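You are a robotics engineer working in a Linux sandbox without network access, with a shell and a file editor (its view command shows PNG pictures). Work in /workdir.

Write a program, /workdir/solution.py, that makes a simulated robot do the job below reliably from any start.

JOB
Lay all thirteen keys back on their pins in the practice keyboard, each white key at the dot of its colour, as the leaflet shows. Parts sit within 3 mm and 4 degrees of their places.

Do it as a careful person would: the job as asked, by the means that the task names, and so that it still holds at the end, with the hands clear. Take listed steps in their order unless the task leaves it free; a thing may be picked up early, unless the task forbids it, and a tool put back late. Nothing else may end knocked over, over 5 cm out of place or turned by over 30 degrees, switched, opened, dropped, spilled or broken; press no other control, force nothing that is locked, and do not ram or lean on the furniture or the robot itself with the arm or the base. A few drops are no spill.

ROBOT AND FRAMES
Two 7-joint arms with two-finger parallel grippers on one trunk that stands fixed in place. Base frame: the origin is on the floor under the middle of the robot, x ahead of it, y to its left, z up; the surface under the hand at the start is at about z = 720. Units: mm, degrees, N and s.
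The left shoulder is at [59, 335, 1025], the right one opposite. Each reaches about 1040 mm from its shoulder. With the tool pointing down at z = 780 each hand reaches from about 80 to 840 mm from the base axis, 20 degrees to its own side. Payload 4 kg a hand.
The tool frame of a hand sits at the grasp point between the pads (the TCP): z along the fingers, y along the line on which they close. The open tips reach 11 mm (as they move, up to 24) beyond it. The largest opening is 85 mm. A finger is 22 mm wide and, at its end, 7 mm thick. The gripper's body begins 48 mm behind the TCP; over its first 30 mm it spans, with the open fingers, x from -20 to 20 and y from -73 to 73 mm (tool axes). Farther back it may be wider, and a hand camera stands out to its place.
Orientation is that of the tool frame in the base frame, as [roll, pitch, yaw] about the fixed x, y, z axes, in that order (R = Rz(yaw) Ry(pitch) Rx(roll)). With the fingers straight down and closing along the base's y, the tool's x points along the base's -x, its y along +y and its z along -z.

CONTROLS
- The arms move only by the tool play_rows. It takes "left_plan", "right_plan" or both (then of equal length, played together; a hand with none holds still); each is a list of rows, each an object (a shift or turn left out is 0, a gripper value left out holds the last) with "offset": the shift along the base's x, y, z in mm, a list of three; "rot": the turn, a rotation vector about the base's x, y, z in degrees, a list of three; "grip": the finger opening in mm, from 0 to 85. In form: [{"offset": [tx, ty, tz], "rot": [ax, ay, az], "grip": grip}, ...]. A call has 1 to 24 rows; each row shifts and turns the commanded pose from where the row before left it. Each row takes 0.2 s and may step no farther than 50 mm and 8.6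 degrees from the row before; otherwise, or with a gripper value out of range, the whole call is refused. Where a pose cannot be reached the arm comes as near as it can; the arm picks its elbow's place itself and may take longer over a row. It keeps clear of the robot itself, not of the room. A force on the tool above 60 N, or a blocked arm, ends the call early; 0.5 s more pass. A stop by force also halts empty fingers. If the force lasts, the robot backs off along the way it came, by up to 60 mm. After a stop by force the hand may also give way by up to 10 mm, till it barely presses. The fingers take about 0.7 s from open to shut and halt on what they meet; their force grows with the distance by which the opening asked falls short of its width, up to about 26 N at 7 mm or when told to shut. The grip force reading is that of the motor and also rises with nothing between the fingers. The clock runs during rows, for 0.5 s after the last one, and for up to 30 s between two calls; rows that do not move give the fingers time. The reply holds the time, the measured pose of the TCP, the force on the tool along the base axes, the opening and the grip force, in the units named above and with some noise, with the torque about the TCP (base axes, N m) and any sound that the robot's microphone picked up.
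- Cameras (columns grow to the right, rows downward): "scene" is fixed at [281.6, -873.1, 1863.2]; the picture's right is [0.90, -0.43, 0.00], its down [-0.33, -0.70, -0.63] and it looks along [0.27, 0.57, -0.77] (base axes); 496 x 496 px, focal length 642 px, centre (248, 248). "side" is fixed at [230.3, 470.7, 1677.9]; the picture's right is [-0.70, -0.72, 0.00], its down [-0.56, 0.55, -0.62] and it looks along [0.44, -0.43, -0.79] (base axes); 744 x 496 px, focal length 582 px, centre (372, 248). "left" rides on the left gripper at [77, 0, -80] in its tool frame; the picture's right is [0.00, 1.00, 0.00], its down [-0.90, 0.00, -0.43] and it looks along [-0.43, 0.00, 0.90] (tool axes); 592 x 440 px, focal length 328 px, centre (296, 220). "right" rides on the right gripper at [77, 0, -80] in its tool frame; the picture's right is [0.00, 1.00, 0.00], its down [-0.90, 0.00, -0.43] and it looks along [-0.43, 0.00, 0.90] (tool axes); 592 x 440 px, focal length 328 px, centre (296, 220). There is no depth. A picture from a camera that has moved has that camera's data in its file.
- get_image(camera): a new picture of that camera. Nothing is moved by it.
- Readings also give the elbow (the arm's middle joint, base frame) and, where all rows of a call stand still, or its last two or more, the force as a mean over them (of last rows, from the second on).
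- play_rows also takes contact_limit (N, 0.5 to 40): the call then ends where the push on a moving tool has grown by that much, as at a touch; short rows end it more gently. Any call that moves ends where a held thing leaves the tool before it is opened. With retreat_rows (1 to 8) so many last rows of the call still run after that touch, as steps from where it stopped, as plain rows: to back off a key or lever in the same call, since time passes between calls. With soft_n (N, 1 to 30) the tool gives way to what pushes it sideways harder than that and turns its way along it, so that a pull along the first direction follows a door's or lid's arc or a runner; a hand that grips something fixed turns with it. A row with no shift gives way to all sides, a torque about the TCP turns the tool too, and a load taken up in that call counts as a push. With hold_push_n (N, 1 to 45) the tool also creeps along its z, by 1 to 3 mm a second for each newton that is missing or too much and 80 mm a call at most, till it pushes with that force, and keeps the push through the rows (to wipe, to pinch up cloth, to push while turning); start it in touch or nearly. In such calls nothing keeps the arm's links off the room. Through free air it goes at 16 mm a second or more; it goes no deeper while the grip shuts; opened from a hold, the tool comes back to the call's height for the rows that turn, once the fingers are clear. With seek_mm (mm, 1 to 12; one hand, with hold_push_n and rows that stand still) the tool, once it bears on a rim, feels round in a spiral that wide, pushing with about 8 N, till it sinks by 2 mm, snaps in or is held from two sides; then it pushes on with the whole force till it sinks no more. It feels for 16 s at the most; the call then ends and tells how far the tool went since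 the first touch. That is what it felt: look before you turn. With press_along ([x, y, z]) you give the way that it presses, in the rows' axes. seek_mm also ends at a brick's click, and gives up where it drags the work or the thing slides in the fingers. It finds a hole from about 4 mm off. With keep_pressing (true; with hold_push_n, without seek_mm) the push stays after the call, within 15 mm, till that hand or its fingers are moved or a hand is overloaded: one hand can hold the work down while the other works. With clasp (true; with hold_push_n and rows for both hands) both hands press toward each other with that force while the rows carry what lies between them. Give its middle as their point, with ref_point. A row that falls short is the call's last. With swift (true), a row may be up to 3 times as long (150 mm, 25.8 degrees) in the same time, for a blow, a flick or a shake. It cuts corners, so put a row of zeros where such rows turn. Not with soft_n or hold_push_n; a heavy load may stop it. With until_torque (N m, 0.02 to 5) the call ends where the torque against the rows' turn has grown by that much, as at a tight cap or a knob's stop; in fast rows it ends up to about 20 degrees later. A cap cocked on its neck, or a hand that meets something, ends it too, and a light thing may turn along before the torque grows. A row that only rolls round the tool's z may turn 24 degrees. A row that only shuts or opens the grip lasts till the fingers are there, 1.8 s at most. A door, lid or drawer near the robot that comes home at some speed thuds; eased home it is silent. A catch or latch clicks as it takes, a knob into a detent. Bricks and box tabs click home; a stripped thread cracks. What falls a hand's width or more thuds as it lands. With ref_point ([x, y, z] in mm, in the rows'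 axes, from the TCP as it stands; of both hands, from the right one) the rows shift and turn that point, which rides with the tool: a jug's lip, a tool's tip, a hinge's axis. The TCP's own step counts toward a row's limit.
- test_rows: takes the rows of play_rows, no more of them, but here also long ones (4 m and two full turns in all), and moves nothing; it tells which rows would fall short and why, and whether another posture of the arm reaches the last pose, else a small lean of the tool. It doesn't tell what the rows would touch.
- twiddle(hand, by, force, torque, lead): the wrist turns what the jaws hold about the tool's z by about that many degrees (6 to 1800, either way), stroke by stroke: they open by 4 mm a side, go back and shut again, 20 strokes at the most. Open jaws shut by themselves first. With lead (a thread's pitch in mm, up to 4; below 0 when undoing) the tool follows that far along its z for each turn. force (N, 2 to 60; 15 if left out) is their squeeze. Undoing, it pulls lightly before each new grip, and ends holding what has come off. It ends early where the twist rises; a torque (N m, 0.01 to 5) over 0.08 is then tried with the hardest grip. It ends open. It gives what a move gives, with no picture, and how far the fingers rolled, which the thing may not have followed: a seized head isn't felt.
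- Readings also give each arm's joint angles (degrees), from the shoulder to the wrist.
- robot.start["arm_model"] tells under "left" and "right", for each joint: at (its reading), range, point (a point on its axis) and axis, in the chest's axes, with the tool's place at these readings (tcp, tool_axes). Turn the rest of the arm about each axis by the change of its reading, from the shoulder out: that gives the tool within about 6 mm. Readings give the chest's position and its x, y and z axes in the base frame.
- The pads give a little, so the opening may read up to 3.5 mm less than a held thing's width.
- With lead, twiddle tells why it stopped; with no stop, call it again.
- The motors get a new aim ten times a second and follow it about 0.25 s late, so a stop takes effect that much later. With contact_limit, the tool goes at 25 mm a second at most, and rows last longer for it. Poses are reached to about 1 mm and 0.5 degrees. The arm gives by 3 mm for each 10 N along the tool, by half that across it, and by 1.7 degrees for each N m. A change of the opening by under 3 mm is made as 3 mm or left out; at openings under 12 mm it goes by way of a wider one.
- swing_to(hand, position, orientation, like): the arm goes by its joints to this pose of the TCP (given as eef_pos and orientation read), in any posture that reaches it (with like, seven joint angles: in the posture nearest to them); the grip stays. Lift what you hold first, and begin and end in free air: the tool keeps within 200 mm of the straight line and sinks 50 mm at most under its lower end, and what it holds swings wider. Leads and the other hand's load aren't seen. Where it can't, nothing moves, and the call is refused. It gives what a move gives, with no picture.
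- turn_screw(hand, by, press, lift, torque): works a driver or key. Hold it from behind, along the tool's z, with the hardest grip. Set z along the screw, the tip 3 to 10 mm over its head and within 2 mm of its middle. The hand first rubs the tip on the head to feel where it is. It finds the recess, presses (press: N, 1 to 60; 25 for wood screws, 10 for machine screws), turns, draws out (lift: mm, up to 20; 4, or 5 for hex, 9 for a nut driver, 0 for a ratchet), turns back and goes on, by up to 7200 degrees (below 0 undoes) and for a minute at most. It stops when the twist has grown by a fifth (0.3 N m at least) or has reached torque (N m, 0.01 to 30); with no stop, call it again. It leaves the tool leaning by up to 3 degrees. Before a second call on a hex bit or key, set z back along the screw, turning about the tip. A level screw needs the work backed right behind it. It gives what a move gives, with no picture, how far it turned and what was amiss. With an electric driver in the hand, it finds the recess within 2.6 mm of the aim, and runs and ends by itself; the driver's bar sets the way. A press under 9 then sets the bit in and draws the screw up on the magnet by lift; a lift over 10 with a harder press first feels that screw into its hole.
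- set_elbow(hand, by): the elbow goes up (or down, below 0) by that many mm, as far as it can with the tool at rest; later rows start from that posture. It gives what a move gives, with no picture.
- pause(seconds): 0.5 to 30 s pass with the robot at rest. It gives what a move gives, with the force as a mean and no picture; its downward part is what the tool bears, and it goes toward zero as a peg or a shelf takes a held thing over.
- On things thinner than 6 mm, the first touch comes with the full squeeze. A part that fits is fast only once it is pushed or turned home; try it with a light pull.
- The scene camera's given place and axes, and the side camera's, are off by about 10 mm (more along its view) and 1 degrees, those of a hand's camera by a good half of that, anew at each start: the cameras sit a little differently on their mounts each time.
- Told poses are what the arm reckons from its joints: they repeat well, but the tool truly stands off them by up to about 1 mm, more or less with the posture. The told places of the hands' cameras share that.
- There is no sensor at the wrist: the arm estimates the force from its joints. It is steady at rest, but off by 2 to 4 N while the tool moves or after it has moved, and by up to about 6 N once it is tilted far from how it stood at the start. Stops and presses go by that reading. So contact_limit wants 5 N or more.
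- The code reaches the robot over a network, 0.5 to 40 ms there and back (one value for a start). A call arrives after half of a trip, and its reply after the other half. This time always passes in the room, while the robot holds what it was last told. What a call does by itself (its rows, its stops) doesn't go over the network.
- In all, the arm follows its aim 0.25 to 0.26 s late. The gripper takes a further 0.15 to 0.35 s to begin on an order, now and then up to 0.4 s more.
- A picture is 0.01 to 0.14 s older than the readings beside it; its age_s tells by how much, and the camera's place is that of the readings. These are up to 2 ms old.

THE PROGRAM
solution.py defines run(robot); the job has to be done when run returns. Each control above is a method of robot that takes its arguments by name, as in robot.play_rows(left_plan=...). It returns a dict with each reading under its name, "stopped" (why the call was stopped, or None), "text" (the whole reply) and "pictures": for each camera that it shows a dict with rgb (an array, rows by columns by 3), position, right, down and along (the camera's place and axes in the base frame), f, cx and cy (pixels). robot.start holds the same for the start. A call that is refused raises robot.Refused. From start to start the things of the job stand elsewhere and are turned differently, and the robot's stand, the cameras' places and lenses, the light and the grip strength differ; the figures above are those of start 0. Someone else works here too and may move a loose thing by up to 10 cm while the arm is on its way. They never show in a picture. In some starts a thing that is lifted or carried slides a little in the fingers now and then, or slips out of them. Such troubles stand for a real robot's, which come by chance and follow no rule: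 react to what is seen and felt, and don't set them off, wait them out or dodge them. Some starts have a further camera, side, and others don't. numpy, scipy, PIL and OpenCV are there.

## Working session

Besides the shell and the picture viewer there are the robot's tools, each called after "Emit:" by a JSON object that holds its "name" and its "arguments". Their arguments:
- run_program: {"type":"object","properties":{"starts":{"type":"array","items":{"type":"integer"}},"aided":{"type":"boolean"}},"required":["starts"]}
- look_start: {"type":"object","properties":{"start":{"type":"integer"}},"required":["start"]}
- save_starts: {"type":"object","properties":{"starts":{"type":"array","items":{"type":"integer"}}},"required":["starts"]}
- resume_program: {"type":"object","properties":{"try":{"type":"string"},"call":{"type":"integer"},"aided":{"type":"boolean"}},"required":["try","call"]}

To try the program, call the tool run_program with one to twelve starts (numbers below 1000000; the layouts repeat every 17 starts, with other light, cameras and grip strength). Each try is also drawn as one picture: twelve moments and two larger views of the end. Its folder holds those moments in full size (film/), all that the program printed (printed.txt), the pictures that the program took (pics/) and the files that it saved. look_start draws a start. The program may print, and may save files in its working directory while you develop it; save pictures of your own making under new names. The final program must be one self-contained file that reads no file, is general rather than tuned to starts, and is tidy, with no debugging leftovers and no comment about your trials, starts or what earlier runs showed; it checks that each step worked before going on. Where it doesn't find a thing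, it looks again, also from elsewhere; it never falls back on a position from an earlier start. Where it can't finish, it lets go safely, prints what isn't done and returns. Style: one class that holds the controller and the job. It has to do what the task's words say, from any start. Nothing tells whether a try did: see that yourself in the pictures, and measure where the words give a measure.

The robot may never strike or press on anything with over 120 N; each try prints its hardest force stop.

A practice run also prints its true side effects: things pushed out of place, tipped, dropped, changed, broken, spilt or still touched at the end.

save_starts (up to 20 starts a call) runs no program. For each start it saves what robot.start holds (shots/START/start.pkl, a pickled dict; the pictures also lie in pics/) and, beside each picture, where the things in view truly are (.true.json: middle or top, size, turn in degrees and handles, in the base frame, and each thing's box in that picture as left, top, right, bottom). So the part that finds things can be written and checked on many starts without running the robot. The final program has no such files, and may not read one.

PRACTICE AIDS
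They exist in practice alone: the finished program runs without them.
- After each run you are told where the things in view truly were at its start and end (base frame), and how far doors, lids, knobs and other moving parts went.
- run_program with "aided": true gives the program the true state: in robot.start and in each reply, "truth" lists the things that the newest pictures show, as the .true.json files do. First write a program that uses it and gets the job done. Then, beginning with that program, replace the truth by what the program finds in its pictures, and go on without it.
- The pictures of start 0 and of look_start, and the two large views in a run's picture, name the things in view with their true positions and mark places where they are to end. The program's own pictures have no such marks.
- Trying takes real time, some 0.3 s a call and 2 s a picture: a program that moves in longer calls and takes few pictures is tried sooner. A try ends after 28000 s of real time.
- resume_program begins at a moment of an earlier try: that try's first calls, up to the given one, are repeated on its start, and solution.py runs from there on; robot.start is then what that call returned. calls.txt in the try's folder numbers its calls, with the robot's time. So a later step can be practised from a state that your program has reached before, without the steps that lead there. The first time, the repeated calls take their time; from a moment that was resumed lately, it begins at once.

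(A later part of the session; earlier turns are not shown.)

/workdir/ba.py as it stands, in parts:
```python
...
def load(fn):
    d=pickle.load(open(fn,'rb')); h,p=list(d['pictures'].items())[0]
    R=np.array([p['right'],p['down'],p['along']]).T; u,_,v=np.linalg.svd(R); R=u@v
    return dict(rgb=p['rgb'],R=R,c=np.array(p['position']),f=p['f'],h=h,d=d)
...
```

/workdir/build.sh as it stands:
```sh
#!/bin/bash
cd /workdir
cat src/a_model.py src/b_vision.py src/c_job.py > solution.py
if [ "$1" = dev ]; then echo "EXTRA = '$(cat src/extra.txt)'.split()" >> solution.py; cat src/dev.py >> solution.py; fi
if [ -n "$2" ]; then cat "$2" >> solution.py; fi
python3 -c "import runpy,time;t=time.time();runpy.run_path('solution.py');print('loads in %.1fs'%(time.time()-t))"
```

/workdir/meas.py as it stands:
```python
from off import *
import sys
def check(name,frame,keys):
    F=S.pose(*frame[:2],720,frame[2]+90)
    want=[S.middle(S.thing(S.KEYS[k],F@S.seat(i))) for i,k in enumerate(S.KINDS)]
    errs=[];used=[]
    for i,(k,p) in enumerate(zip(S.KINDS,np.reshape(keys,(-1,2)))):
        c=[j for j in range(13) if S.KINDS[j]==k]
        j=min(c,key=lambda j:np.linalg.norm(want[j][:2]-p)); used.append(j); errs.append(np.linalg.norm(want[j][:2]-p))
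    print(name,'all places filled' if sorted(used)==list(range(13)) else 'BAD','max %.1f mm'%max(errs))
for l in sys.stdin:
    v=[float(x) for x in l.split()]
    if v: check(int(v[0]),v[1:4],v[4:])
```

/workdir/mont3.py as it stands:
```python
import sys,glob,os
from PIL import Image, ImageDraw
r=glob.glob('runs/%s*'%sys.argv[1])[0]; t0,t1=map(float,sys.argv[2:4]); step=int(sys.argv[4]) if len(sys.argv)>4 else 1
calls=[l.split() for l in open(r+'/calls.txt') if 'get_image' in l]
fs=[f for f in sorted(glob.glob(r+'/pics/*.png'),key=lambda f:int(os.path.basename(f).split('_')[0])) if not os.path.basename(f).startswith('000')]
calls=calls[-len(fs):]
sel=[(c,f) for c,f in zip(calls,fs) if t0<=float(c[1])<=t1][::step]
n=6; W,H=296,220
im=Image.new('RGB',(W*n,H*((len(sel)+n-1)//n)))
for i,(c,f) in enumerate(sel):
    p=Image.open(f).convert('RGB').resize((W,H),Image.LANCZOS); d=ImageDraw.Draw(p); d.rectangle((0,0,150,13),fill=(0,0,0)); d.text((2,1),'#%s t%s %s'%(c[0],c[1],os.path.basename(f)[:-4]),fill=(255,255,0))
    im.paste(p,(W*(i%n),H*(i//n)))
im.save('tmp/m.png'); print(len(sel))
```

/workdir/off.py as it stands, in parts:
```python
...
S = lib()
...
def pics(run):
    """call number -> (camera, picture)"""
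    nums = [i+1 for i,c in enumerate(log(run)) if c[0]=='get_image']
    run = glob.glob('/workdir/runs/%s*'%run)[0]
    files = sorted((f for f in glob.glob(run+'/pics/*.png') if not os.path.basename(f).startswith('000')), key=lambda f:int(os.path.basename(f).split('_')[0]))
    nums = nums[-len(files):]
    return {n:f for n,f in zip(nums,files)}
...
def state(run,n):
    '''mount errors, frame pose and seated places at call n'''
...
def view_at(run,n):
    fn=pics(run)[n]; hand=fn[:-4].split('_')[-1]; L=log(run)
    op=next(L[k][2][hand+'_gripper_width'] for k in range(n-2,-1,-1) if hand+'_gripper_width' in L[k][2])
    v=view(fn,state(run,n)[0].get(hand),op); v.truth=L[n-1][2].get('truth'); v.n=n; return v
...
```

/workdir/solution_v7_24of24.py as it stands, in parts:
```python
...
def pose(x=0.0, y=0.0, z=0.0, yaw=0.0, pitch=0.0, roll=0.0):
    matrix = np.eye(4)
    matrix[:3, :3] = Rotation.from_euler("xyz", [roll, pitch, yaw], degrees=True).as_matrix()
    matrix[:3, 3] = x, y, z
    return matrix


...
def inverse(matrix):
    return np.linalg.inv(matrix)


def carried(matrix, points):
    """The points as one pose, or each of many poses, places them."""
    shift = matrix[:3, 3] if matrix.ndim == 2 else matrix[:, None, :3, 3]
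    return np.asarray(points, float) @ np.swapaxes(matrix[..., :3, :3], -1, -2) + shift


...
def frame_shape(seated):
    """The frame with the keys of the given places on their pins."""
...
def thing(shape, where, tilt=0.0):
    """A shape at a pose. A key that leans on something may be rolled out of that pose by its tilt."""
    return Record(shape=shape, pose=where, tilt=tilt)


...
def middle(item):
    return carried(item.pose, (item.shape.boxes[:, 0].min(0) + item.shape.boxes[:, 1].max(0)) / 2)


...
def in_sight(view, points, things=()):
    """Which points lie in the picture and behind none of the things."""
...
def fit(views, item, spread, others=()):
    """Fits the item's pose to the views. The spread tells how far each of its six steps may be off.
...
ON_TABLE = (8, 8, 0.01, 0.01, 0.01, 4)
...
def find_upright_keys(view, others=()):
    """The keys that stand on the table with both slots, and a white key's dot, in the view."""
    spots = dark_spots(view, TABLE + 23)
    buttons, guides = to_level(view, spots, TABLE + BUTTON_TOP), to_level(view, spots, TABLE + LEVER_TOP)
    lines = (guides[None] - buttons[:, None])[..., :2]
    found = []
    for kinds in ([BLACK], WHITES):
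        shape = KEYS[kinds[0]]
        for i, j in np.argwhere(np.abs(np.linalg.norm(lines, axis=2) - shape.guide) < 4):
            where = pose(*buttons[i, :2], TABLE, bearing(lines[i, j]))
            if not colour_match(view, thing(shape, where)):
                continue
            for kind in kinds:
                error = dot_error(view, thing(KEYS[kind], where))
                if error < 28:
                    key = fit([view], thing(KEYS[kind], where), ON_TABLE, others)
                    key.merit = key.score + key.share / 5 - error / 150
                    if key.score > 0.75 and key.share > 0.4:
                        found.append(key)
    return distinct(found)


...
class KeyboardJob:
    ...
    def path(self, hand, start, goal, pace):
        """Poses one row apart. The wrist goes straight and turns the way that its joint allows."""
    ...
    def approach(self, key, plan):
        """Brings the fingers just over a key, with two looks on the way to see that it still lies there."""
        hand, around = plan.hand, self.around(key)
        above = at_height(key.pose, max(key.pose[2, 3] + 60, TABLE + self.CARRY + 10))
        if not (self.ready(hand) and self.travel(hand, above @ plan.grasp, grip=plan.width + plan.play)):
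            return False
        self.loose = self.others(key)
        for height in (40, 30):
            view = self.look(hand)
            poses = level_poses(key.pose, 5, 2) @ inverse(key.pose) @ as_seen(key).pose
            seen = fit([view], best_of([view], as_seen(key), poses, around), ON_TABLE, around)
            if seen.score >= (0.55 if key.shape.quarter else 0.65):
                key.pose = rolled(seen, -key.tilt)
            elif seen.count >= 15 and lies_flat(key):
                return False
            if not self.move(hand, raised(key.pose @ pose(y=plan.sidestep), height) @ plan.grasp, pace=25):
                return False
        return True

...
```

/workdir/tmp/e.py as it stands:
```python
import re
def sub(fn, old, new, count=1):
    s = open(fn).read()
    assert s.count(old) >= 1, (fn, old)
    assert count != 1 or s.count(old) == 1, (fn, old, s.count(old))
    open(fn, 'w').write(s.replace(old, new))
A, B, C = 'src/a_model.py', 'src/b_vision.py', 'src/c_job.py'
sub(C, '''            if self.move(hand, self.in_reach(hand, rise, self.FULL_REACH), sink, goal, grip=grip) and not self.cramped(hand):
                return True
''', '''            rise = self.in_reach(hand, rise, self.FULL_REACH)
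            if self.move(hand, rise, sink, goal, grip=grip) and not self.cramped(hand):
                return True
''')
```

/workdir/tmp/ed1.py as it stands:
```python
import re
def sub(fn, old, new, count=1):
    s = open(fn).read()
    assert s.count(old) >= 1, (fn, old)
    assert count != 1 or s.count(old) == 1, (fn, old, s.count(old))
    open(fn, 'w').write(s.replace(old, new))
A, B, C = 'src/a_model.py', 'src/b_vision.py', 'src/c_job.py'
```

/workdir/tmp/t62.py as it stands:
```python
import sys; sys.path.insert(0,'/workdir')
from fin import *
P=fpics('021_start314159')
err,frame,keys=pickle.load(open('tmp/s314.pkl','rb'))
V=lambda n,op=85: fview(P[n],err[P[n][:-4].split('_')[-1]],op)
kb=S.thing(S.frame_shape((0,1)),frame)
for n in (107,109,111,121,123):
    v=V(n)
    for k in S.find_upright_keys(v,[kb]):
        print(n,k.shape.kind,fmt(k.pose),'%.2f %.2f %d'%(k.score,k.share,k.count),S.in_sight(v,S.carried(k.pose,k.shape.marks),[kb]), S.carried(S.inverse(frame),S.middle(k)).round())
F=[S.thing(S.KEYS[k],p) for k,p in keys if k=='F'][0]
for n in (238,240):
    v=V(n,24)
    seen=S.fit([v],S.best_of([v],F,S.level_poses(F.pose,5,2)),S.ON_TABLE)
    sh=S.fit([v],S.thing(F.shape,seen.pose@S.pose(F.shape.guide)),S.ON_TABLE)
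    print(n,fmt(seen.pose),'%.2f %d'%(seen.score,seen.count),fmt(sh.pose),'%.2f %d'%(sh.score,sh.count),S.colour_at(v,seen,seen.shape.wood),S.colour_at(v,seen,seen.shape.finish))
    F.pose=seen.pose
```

```bash
cd /workdir && cat > tmp/t64.py <<'EOF'
import sys; sys.path.insert(0,'/workdir')
from off import *
from multiprocessing import Pool
def one(run):
    out=[]
    for n,f in pics(run).items():
        if not f.endswith(('left.png','right.png')): continue
        if json.load(open(f[:-4]+'.json'))['position'][2]<1035: continue
        err,frame,seated=state(run,n)
        if frame is None or f[:-4].split('_')[-1] not in err: continue
        v=view_at(run,n); kb=S.thing(S.frame_shape(seated),frame)
        T=v.truth or []
        if isinstance(T,dict): T=T.get('things',[])
        for k in S.find_upright_keys(v,[kb]):
            m=S.middle(k)
            if np.all(np.abs(S.carried(S.inverse(frame),m)[:2])<(144,110)): continue
            d=min([np.linalg.norm(m[:2]-t['centre'][:2]) for t in T if t['name'].endswith(' key')] or [99])
            out.append((run,n,k.shape.kind,round(d),round(k.score,2),round(k.share,2),bool(S.in_sight(v,S.carried(k.pose,k.shape.marks),[kb]).all())))
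    return out
runs=[os.path.basename(r) for r in sorted(glob.glob('runs/01[89]_*'))]
with Pool(6) as p: R=sum(p.map(one,runs),[])
print(len(R),'true',sum(r[3]<6 for r in R),'true but a mark hidden',[r for r in R if r[3]<6 and not r[6]][:8], sum(r[3]<6 and not r[6] for r in R))
print('false',[r for r in R if r[3]>=6][:20])
EOF
OMP_NUM_THREADS=1 timeout 560 python3 tmp/t64.py | sed 's/np.float64//g'
```

```text
(no output)
```

```bash
cd /workdir && nproc && sed -i "s/runs\/01\[89\]_\*/runs\/019_*/; s/for n,f in pics(run).items():/for n,f in list(pics(run).items())[::2]:/" tmp/t64.py && (time OMP_NUM_THREADS=1 OPENBLAS_NUM_THREADS=1 timeout 560 python3 tmp/t64.py | sed 's/np.float64//g') 2>&1 | cut -c1-1500
```

```text
2
381 true 378 true but a mark hidden [] 0
false [('019_start120', 198, 'low C', 10, (0.91), (0.85), True), ('019_start120', 236, 'low C', 9, (0.91), (0.85), True), ('019_start130', 125, 'D', 6, (0.92), (0.89), True)]

real	6m55.581s
user	13m34.509s
sys	0m3.875s
```

```bash
cd /workdir && cat tmp/ed1.py > tmp/e.py && cat >> tmp/e.py <<'EOF'
sub(B, '''                    if key.score > 0.75 and key.share > 0.4:
''', '''                    slots = in_sight(view, carried(key.pose, shape.marks), others)
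                    if key.score > 0.75 and key.share > 0.4 and slots.all():
''')
sub(C, '''            if seen.score >= (0.55 if key.shape.quarter else 0.65):
''', '''            # One slot looks like the other, so a key that was pushed along its length could pass for unmoved.
            pushed = fit([view], thing(key.shape, seen.pose @ pose(key.shape.guide)), ON_TABLE, around)
            if seen.score >= max(0.55 if key.shape.quarter else 0.65, pushed.score):
''')
EOF
python3 tmp/e.py && ./build.sh final && cp -r src src_v8 && python3 tmp/t62.py | head -4 && awk 'length>120' solution.py
```

```text
loads in 0.6s
107 high C <711.1 -207.1 720.0|-0.0 0.0 10.9> 1.00 0.93 115 [ True  True] [ -35. -245.   14.]
107 A <718.9 -108.9 720.0|-0.0 -0.0 8.8> 1.00 0.93 115 [ True  True] [ -14. -147.   14.]
109 A <719.1 -108.8 720.0|-0.0 -0.0 8.8> 1.00 0.93 115 [ True  True] [ -14. -147.   14.]
111 high C <711.2 -207.4 720.0|-0.0 -0.0 10.9> 1.00 0.93 115 [ True  True] [ -35. -245.   14.]
```

Emit:
{"name": "run_program", "arguments": {"starts": [314159,153,154,155,156,157,158,159,160,161]}}

```text
start 314159: the program ran to its end; ended at 516 s after 321 calls; force stops 0; side effects: none; picture: runs/022_start314159/film.png
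truly, at the start (base frame, mm): keyboard frame middle [699.0, 36.0, 750.0], turned -82.0 degrees; white key middle [674.0, 459.0, 734.0], turned -84.0 degrees; black key middle [686.0, 248.0, 735.0], turned -81.0 degrees; white key middle [719.0, -257.0, 734.0], turned -83.0 degrees; black key middle [739.0, -160.0, 735.0], turned -83.0 degrees; white key middle [697.0, 194.0, 734.0], turned -77.0 degrees; white key middle [749.0, -361.0, 734.0], turned -90.0 degrees; black key middle [671.0, 563.0, 735.0], turned -42.0 degrees; white key middle [659.0, 357.0, 734.0], turned -83.0 degrees; black key middle [671.0, 402.0, 735.0], turned -89.0 degrees; white key middle [705.0, -112.0, 734.0], turned -82.0 degrees; black key middle [742.0, -298.0, 735.0], turned -75.0 degrees; white key middle [648.0, 292.0, 734.0], turned -81.0 degrees; white key middle [696.0, -210.0, 734.0], turned -79.0 degrees; white dinghy middle [495.0, 616.0, 728.0], turned -83.0 degrees
truly, at the end (base frame, mm): keyboard frame middle [699.0, 36.0, 750.0], turned -82.0 degrees; white key middle [699.0, 120.0, 760.0], turned -82.0 degrees; black key middle [734.0, 45.0, 761.0], turned -82.0 degrees; white key middle [702.0, 96.0, 760.0], turned -82.0 degrees; black key middle [737.0, 18.0, 761.0], turned -83.0 degrees; white key middle [705.0, 73.0, 760.0], turned -82.0 degrees; white key middle [708.0, 50.0, 760.0], turned -82.0 degrees; black key middle [725.0, 113.0, 761.0], turned -83.0 degrees; white key middle [712.0, 26.0, 760.0], turned -82.0 degrees; black key middle [728.0, 86.0, 761.0], turned -83.0 degrees; white key middle [714.0, 3.0, 760.0], turned -82.0 degrees; black key middle [741.0, -9.0, 761.0], turned -83.0 degrees; white key middle [718.0, -20.0, 760.0], turned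 -82.0 degrees; white key middle [721.0, -44.0, 760.0], turned -82.0 degrees; white dinghy middle [495.0, 616.0, 728.0], turned -83.0 degrees; steel ballast middle [484.0, 710.0, 735.0], turned -83.0 degrees
The B key has slipped out of the fingers.
All thirteen keys sit on their pins.

start 153: the program ran to its end; ended at 611 s after 368 calls; force stops 0; side effects: none; picture: runs/022_start153/film.png
truly, at the start (base frame, mm): keyboard frame middle [653.0, -43.0, 750.0], turned -96.0 degrees; white key middle [755.0, 334.0, 734.0], turned -92.0 degrees; black key middle [721.0, 146.0, 735.0], turned -94.0 degrees; white key middle [675.0, -375.0, 734.0], turned -94.0 degrees; black key middle [743.0, -276.0, 735.0], turned -95.0 degrees; white key middle [664.0, 99.0, 734.0], turned -96.0 degrees; white key middle [665.0, -467.0, 734.0], turned -104.0 degrees; black key middle [769.0, 470.0, 735.0], turned -122.0 degrees; white key middle [697.0, 256.0, 734.0], turned -94.0 degrees; black key middle [706.0, 298.0, 735.0], turned -95.0 degrees; white key middle [723.0, -224.0, 734.0], turned -96.0 degrees; black key middle [672.0, -409.0, 735.0], turned -95.0 degrees; white key middle [646.0, 200.0, 734.0], turned -90.0 degrees; white key middle [679.0, -315.0, 734.0], turned -92.0 degrees
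truly, at the end (base frame, mm): keyboard frame middle [653.0, -43.0, 750.0], turned -96.0 degrees; white key middle [673.0, 38.0, 760.0], turned -96.0 degrees; black key middle [690.0, -44.0, 761.0], turned -96.0 degrees; white key middle [671.0, 14.0, 760.0], turned -96.0 degrees; black key middle [687.0, -70.0, 761.0], turned -96.0 degrees; white key middle [668.0, -9.0, 760.0], turned -96.0 degrees; white key middle [666.0, -33.0, 760.0], turned -96.0 degrees; black key middle [697.0, 26.0, 761.0], turned -96.0 degrees; white key middle [664.0, -56.0, 760.0], turned -96.0 degrees; black key middle [694.0, -2.0, 761.0], turned -96.0 degrees; white key middle [661.0, -79.0, 760.0], turned -96.0 degrees; black key middle [684.0, -97.0, 761.0], turned -96.0 degrees; white key middle [659.0, -102.0, 760.0], turned -96.0 degrees; white key middle [656.0, -126.0, 760.0], turned -96.0 degrees; white dinghy middle [604.0, 540.0, 728.0], turned -95.0 degrees; steel ballast middle [611.0, 635.0, 735.0], turned -95.0 degrees
The D key has slipped out of the fingers.
The G key has slipped out of the fingers.
All thirteen keys sit on their pins.

start 154: the program ran to its end; ended at 517 s after 333 calls; force stops 0; side effects: none; picture: runs/022_start154/film.png
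truly, at the start (base frame, mm): keyboard frame middle [713.0, -106.0, 750.0], turned -87.0 degrees; white key middle [794.0, 297.0, 734.0], turned -90.0 degrees; black key middle [722.0, 91.0, 735.0], turned -90.0 degrees; white key middle [774.0, -421.0, 734.0], turned -88.0 degrees; black key middle [715.0, -312.0, 735.0], turned -90.0 degrees; white key middle [706.0, 54.0, 734.0], turned -89.0 degrees; white key middle [671.0, -530.0, 734.0], turned -95.0 degrees; black key middle [701.0, 390.0, 735.0], turned -68.0 degrees; white key middle [661.0, 194.0, 734.0], turned -84.0 degrees; black key middle [694.0, 261.0, 735.0], turned -88.0 degrees; white key middle [658.0, -265.0, 734.0], turned -95.0 degrees; black key middle [699.0, -479.0, 735.0], turned -93.0 degrees; white key middle [644.0, 135.0, 734.0], turned -91.0 degrees; white key middle [669.0, -360.0, 734.0], turned -95.0 degrees
truly, at the end (base frame, mm): keyboard frame middle [759.0, -132.0, 750.0], turned -86.0 degrees; white key middle [764.0, -49.0, 760.0], turned -86.0 degrees; black key middle [795.0, -126.0, 761.0], turned -86.0 degrees; white key middle [767.0, -72.0, 760.0], turned -86.0 degrees; black key middle [797.0, -152.0, 761.0], turned -87.0 degrees; white key middle [768.0, -96.0, 760.0], turned -86.0 degrees; white key middle [770.0, -119.0, 760.0], turned -86.0 degrees; black key middle [790.0, -56.0, 761.0], turned -86.0 degrees; white key middle [772.0, -142.0, 760.0], turned -86.0 degrees; black key middle [792.0, -84.0, 761.0], turned -86.0 degrees; white key middle [773.0, -166.0, 760.0], turned -86.0 degrees; black key middle [800.0, -179.0, 761.0], turned -86.0 degrees; white key middle [775.0, -189.0, 760.0], turned -86.0 degrees; white key middle [777.0, -213.0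, 760.0], turned -86.0 degrees; white dinghy middle [581.0, 480.0, 728.0], turned -90.0 degrees; steel ballast middle [581.0, 575.0, 735.0], turned -90.0 degrees
All thirteen keys sit on their pins.

start 155: the program ran to its end; ended at 418 s after 281 calls; force stops 0; side effects: none; picture: runs/022_start155/film.png
truly, at the start (base frame, mm): keyboard frame middle [490.0, 522.0, 750.0], turned -48.0 degrees; white key middle [244.0, 868.0, 734.0], turned -40.0 degrees; black key middle [371.0, 695.0, 735.0], turned -48.0 degrees; white key middle [711.0, 310.0, 734.0], turned -41.0 degrees; black key middle [659.0, 401.0, 735.0], turned -42.0 degrees; white key middle [353.0, 600.0, 734.0], turned -43.0 degrees; white key middle [793.0, 267.0, 734.0], turned -49.0 degrees; black key middle [86.0, 911.0, 735.0], turned -62.0 degrees; white key middle [247.0, 709.0, 734.0], turned -44.0 degrees; black key middle [240.0, 781.0, 735.0], turned -40.0 degrees; white key middle [571.0, 379.0, 734.0], turned -45.0 degrees; black key middle [750.0, 291.0, 735.0], turned -44.0 degrees; white key middle [295.0, 683.0, 734.0], turned -47.0 degrees; white key middle [699.0, 379.0, 734.0], turned -40.0 degrees; white dinghy middle [-29.0, 837.0, 728.0], turned -44.0 degrees
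truly, at the end (base frame, mm): keyboard frame middle [490.0, 522.0, 750.0], turned -48.0 degrees; white key middle [444.0, 590.0, 760.0], turned -48.0 degrees; black key middle [515.0, 549.0, 761.0], turned -48.0 degrees; white key middle [459.0, 573.0, 760.0], turned -48.0 degrees; black key middle [533.0, 529.0, 761.0], turned -48.0 degrees; white key middle [475.0, 556.0, 760.0], turned -48.0 degrees; white key middle [491.0, 539.0, 760.0], turned -48.0 degrees; black key middle [468.0, 600.0, 761.0], turned -48.0 degrees; white key middle [507.0, 521.0, 760.0], turned -48.0 degrees; black key middle [487.0, 580.0, 761.0], turned -48.0 degrees; white key middle [522.0, 503.0, 760.0], turned -48.0 degrees; black key middle [551.0, 509.0, 761.0], turned -48.0 degrees; white key middle [538.0, 486.0, 760.0], turned -48.0 degrees; white key middle [554.0, 468.0, 760.0], turned -48.0 degrees; white dinghy middle [-29.0, 837.0, 728.0], turned -44.0 degrees; steel ballast middle [-97.0, 903.0, 735.0], turned -44.0 degrees
All thirteen keys sit on their pins.

start 156: the program ran to its end; ended at 543 s after 331 calls; force stops 0; side effects: none; picture: runs/022_start156/film.png
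truly, at the start (base frame, mm): keyboard frame middle [667.0, -135.0, 750.0], turned -91.0 degrees; white key middle [698.0, 258.0, 734.0], turned -91.0 degrees; black key middle [741.0, 67.0, 735.0], turned -94.0 degrees; white key middle [636.0, -438.0, 734.0], turned -91.0 degrees; black key middle [722.0, -321.0, 735.0], turned -94.0 degrees; white key middle [673.0, 31.0, 734.0], turned -95.0 degrees; white key middle [758.0, -562.0, 734.0], turned -91.0 degrees; black key middle [670.0, 362.0, 735.0], turned 113.0 degrees; white key middle [669.0, 176.0, 734.0], turned -98.0 degrees; black key middle [726.0, 220.0, 735.0], turned -93.0 degrees; white key middle [679.0, -282.0, 734.0], turned -93.0 degrees; black key middle [686.0, -519.0, 735.0], turned -93.0 degrees; white key middle [651.0, 118.0, 734.0], turned -92.0 degrees; white key middle [640.0, -376.0, 734.0], turned -86.0 degrees
truly, at the end (base frame, mm): keyboard frame middle [667.0, -135.0, 750.0], turned -91.0 degrees; white key middle [679.0, -53.0, 760.0], turned -91.0 degrees; black key middle [704.0, -132.0, 761.0], turned -91.0 degrees; white key middle [680.0, -76.0, 760.0], turned -91.0 degrees; black key middle [704.0, -159.0, 761.0], turned -91.0 degrees; white key middle [680.0, -100.0, 760.0], turned -91.0 degrees; white key middle [679.0, -124.0, 760.0], turned -91.0 degrees; black key middle [705.0, -63.0, 761.0], turned -90.0 degrees; white key middle [679.0, -147.0, 760.0], turned -91.0 degrees; black key middle [705.0, -91.0, 761.0], turned -91.0 degrees; white key middle [679.0, -171.0, 760.0], turned -91.0 degrees; black key middle [703.0, -186.0, 761.0], turned -91.0 degrees; white key middle [678.0, -194.0, 760.0], turned -91.0 degrees; white key middle [678.0, -218.0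, 760.0], turned -90.0 degrees; white dinghy middle [599.0, 465.0, 728.0], turned -93.0 degrees; steel ballast middle [604.0, 560.0, 735.0], turned -93.0 degrees
The D key has slipped out of the fingers.
All thirteen keys sit on their pins.

start 157: the program ran to its end; ended at 424 s after 280 calls; force stops 0; side effects: none; picture: runs/022_start157/film.png
truly, at the start (base frame, mm): keyboard frame middle [492.0, -462.0, 750.0], turned -137.0 degrees; white key middle [793.0, -201.0, 734.0], turned -135.0 degrees; black key middle [644.0, -339.0, 735.0], turned -136.0 degrees; white key middle [277.0, -681.0, 734.0], turned -134.0 degrees; black key middle [363.0, -605.0, 735.0], turned -139.0 degrees; white key middle [613.0, -364.0, 734.0], turned -139.0 degrees; white key middle [237.0, -780.0, 734.0], turned -130.0 degrees; black key middle [833.0, -114.0, 735.0], turned -127.0 degrees; white key middle [727.0, -256.0, 734.0], turned -136.0 degrees; black key middle [768.0, -245.0, 735.0], turned -138.0 degrees; white key middle [365.0, -541.0, 734.0], turned -137.0 degrees; black key middle [267.0, -732.0, 735.0], turned -135.0 degrees; white key middle [651.0, -260.0, 734.0], turned -137.0 degrees; white key middle [351.0, -660.0, 734.0], turned -135.0 degrees; keyboard leaflet middle [729.0, -643.0, 853.0], turned -140.0 degrees
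truly, at the end (base frame, mm): keyboard frame middle [492.0, -462.0, 750.0], turned -137.0 degrees; white key middle [561.0, -415.0, 760.0], turned -137.0 degrees; black key middle [520.0, -487.0, 761.0], turned -138.0 degrees; white key middle [543.0, -431.0, 760.0], turned -137.0 degrees; black key middle [500.0, -505.0, 761.0], turned -137.0 degrees; white key middle [526.0, -446.0, 760.0], turned -137.0 degrees; white key middle [509.0, -462.0, 760.0], turned -137.0 degrees; black key middle [570.0, -440.0, 761.0], turned -137.0 degrees; white key middle [492.0, -478.0, 760.0], turned -138.0 degrees; black key middle [550.0, -458.0, 761.0], turned -138.0 degrees; white key middle [474.0, -494.0, 760.0], turned -137.0 degrees; black key middle [480.0, -523.0, 761.0], turned -137.0 degrees; white key middle [457.0, -510.0, 760.0], turned -137.0 degrees; white key middle [439.0, -526.0, 760.0], turned -137.0 degrees
All thirteen keys sit on their pins.

start 158: the program ran to its end; ended at 463 s after 303 calls; force stops 0; side effects: none; picture: runs/022_start158/film.png
truly, at the start (base frame, mm): keyboard frame middle [563.0, -434.0, 750.0], turned -131.0 degrees; white key middle [785.0, -127.0, 734.0], turned -131.0 degrees; black key middle [664.0, -252.0, 735.0], turned -125.0 degrees; white key middle [374.0, -686.0, 734.0], turned -133.0 degrees; black key middle [409.0, -571.0, 735.0], turned -130.0 degrees; white key middle [629.0, -302.0, 734.0], turned -130.0 degrees; white key middle [275.0, -747.0, 734.0], turned -134.0 degrees; black key middle [902.0, -88.0, 735.0], turned -99.0 degrees; white key middle [700.0, -159.0, 734.0], turned -131.0 degrees; black key middle [775.0, -166.0, 735.0], turned -130.0 degrees; white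 key middle [420.0, -519.0, 734.0], turned -136.0 degrees; black key middle [295.0, -693.0, 735.0], turned -124.0 degrees; white key middle [714.0, -231.0, 734.0], turned -129.0 degrees; white key middle [383.0, -615.0, 734.0], turned -129.0 degrees; keyboard leaflet middle [781.0, -599.0, 853.0], turned -126.0 degrees
truly, at the end (base frame, mm): keyboard frame middle [563.0, -434.0, 750.0], turned -131.0 degrees; white key middle [625.0, -379.0, 760.0], turned -131.0 degrees; black key middle [594.0, -456.0, 761.0], turned -132.0 degrees; white key middle [611.0, -397.0, 760.0], turned -131.0 degrees; black key middle [575.0, -476.0, 761.0], turned -131.0 degrees; white key middle [595.0, -415.0, 760.0], turned -131.0 degrees; white key middle [580.0, -432.0, 760.0], turned -131.0 degrees; black key middle [638.0, -403.0, 761.0], turned -131.0 degrees; white key middle [564.0, -450.0, 760.0], turned -131.0 degrees; black key middle [620.0, -425.0, 761.0], turned -131.0 degrees; white key middle [549.0, -468.0, 760.0], turned -131.0 degrees; black key middle [558.0, -497.0, 761.0], turned -131.0 degrees; white key middle [533.0, -486.0, 760.0], turned -131.0 degrees; white key middle [518.0, -504.0, 760.0], turned -131.0 degrees
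All thirteen keys sit on their pins.

start 159: the program ran to its end; ended at 657 s after 381 calls; force stops 0; side effects: none; picture: runs/022_start159/film.png
truly, at the start (base frame, mm): keyboard frame middle [666.0, -51.0, 750.0], turned -91.0 degrees; white key middle [678.0, 356.0, 734.0], turned -97.0 degrees; black key middle [729.0, 158.0, 735.0], turned -91.0 degrees; white key middle [691.0, -347.0, 734.0], turned -88.0 degrees; black key middle [648.0, -252.0, 735.0], turned -93.0 degrees; white key middle [681.0, 126.0, 734.0], turned -92.0 degrees; white key middle [652.0, -442.0, 734.0], turned -93.0 degrees; black key middle [801.0, 444.0, 735.0], turned -87.0 degrees; white key middle [692.0, 270.0, 734.0], turned -92.0 degrees; black key middle [745.0, 305.0, 735.0], turned -90.0 degrees; white key middle [684.0, -202.0, 734.0], turned -95.0 degrees; black key middle [728.0, -393.0, 735.0], turned -93.0 degrees; white key middle [708.0, 198.0, 734.0], turned -93.0 degrees; white key middle [742.0, -295.0, 734.0], turned -90.0 degrees
truly, at the end (base frame, mm): keyboard frame middle [666.0, -51.0, 750.0], turned -91.0 degrees; white key middle [679.0, 31.0, 760.0], turned -91.0 degrees; black key middle [703.0, -48.0, 761.0], turned -92.0 degrees; white key middle [679.0, 8.0, 760.0], turned -92.0 degrees; black key middle [703.0, -75.0, 761.0], turned -92.0 degrees; white key middle [678.0, -16.0, 760.0], turned -91.0 degrees; white key middle [678.0, -40.0, 760.0], turned -91.0 degrees; black key middle [705.0, 21.0, 761.0], turned -91.0 degrees; white key middle [678.0, -63.0, 760.0], turned -91.0 degrees; black key middle [703.0, -7.0, 761.0], turned -92.0 degrees; white key middle [677.0, -86.0, 760.0], turned -91.0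 degrees; black key middle [702.0, -103.0, 761.0], turned -91.0 degrees; white key middle [677.0, -110.0, 760.0], turned -91.0 degrees; white key middle [676.0, -134.0, 760.0], turned -91.0 degrees; white dinghy middle [596.0, 550.0, 728.0], turned -91.0 degrees; steel ballast middle [599.0, 645.0, 735.0], turned -91.0 degrees
The D key has slipped out of the fingers.
The B key has slipped out of the fingers.
All thirteen keys sit on their pins.

start 160: the program ran to its end; ended at 606 s after 335 calls; force stops 0; side effects: none; picture: runs/022_start160/film.png
truly, at the start (base frame, mm): keyboard frame middle [703.0, 1.0, 750.0], turned 88.0 degrees; white key middle [674.0, 398.0, 734.0], turned -84.0 degrees; black key middle [725.0, 225.0, 735.0], turned -87.0 degrees; white key middle [670.0, -296.0, 734.0], turned -83.0 degrees; black key middle [735.0, -198.0, 735.0], turned -86.0 degrees; white key middle [682.0, 154.0, 734.0], turned -87.0 degrees; white key middle [761.0, -409.0, 734.0], turned -80.0 degrees; black key middle [661.0, 455.0, 735.0], turned -92.0 degrees; white key middle [645.0, 304.0, 734.0], turned -88.0 degrees; black key middle [691.0, 352.0, 735.0], turned -92.0 degrees; white key middle [701.0, -151.0, 734.0], turned -87.0 degrees; black key middle [774.0, -349.0, 735.0], turned -86.0 degrees; white key middle [717.0, 263.0, 734.0], turned -87.0 degrees; white key middle [665.0, -239.0, 734.0], turned -88.0 degrees
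truly, at the end (base frame, mm): keyboard frame middle [703.0, 2.0, 750.0], turned 88.0 degrees; white key middle [690.0, -81.0, 760.0], turned 88.0 degrees; black key middle [667.0, -1.0, 761.0], turned 88.0 degrees; white key middle [690.0, -57.0, 760.0], turned 88.0 degrees; black key middle [665.0, -42.0, 761.0], turned 88.0 degrees; white key middle [691.0, -33.0, 760.0], turned 88.0 degrees; white key middle [691.0, -10.0, 760.0], turned 88.0 degrees; black key middle [668.0, 53.0, 761.0], turned 89.0 degrees; white key middle [692.0, 14.0, 760.0], turned 88.0 degrees; black key middle [668.0, 26.0, 761.0], turned 88.0 degrees; white key middle [693.0, 37.0, 760.0], turned 89.0 degrees; black key middle [665.0, -70.0, 761.0], turned 88.0 degrees; white key middle [693.0, 61.0, 760.0], turned 89.0 degrees; white key middle [694.0, 84.0, 760.0], turned 88.0 degrees; white dinghy middle [547.0, 585.0, 728.0], turned -87.0 degrees
All thirteen keys sit on their pins.

start 161: the program ran to its end; ended at 492 s after 312 calls; force stops 0; side effects: none; picture: runs/022_start161/film.png
truly, at the start (base frame, mm): keyboard frame middle [543.0, -471.0, 750.0], turned -131.0 degrees; white key middle [805.0, -178.0, 734.0], turned -133.0 degrees; black key middle [616.0, -269.0, 735.0], turned -134.0 degrees; white key middle [341.0, -700.0, 734.0], turned -133.0 degrees; black key middle [388.0, -607.0, 735.0], turned -132.0 degrees; white key middle [643.0, -352.0, 734.0], turned -131.0 degrees; white key middle [266.0, -777.0, 734.0], turned -138.0 degrees; black key middle [785.0, -59.0, 735.0], turned -131.0 degrees; white key middle [705.0, -200.0, 734.0], turned -135.0 degrees; black key middle [779.0, -208.0, 735.0], turned -132.0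 degrees; white key middle [401.0, -543.0, 734.0], turned -137.0 degrees; black key middle [342.0, -776.0, 735.0], turned -132.0 degrees; white key middle [705.0, -284.0, 734.0], turned -133.0 degrees; white key middle [359.0, -636.0, 734.0], turned -133.0 degrees; keyboard leaflet middle [758.0, -676.0, 853.0], turned -142.0 degrees
truly, at the end (base frame, mm): keyboard frame middle [543.0, -471.0, 750.0], turned -131.0 degrees; white key middle [606.0, -417.0, 760.0], turned -131.0 degrees; black key middle [574.0, -493.0, 761.0], turned -131.0 degrees; white key middle [591.0, -435.0, 760.0], turned -131.0 degrees; black key middle [556.0, -513.0, 761.0], turned -131.0 degrees; white key middle [575.0, -452.0, 760.0], turned -131.0 degrees; white key middle [560.0, -470.0, 760.0], turned -131.0 degrees; black key middle [619.0, -441.0, 761.0], turned -132.0 degrees; white key middle [545.0, -488.0, 760.0], turned -131.0 degrees; black key middle [601.0, -462.0, 761.0], turned -131.0 degrees; white key middle [529.0, -505.0, 760.0], turned -132.0 degrees; black key middle [538.0, -533.0, 761.0], turned -131.0 degrees; white key middle [514.0, -523.0, 760.0], turned -132.0 degrees; white key middle [498.0, -540.0, 760.0], turned -132.0 degrees
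The high C key has slipped out of the fingers.
All thirteen keys sit on their pins.
```

```bash
cd /workdir; python3 meas.py <<'EOF'
314159 699 36 -82 699 120 734 45 702 96 737 18 705 73 708 50 725 113 712 26 728 86 714 3 741 -9 718 -20 721 -44
153 653 -43 -96 673 38 690 -44 671 14 687 -70 668 -9 666 -33 697 26 664 -56 694 -2 661 -79 684 -97 659 -102 656 -126
154 759 -132 -86 764 -49 795 -126 767 -72 797 -152 768 -96 770 -119 790 -56 772 -142 792 -84 773 -166 800 -179 775 -189 777 -213
155 490 522 -48 444 590 515 549 459 573 533 529 475 556 491 539 468 600 507 521 487 580 522 503 551 509 538 486 554 468
156 667 -135 -91 679 -53 704 -132 680 -76 704 -159 680 -100 679 -124 705 -63 679 -147 705 -91 679 -171 703 -186 678 -194 678 -218
157 492 -462 -137 561 -415 520 -487 543 -431 500 -505 526 -446 509 -462 570 -440 492 -478 550 -458 474 -494 480 -523 457 -510 439 -526
158 563 -434 -131 625 -379 594 -456 611 -397 575 -476 595 -415 580 -432 638 -403 564 -450 620 -425 549 -468 558 -497 533 -486 518 -504
159 666 -51 -91 679 31 703 -48 679 8 703 -75 678 -16 678 -40 705 21 678 -63 703 -7 677 -86 702 -103 677 -110 676 -134
160 703 2 88 690 -81 667 -1 690 -57 665 -42 691 -33 691 -10 668 53 692 14 668 26 693 37 665 -70 693 61 694 84
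161 543 -471 -131 606 -417 574 -493 591 -435 556 -513 575 -452 560 -470 619 -441 545 -488 601 -462 529 -505 538 -533 514 -523 498 -540
EOF
python3 mont3.py 022_start154 0 135 1; python3 -c "
from PIL import Image
im=Image.open('tmp/m.png'); im.resize((im.width*3//4,im.height*3//4)).save('tmp/m.png')"
```

```text
314159 all places filled max 1.4 mm
153 all places filled max 0.9 mm
154 all places filled max 1.3 mm
155 all places filled max 1.0 mm
156 all places filled max 1.2 mm
157 all places filled max 1.2 mm
158 all places filled max 1.4 mm
159 all places filled max 1.3 mm
160 all places filled max 1.8 mm
161 all places filled max 1.4 mm
31
```

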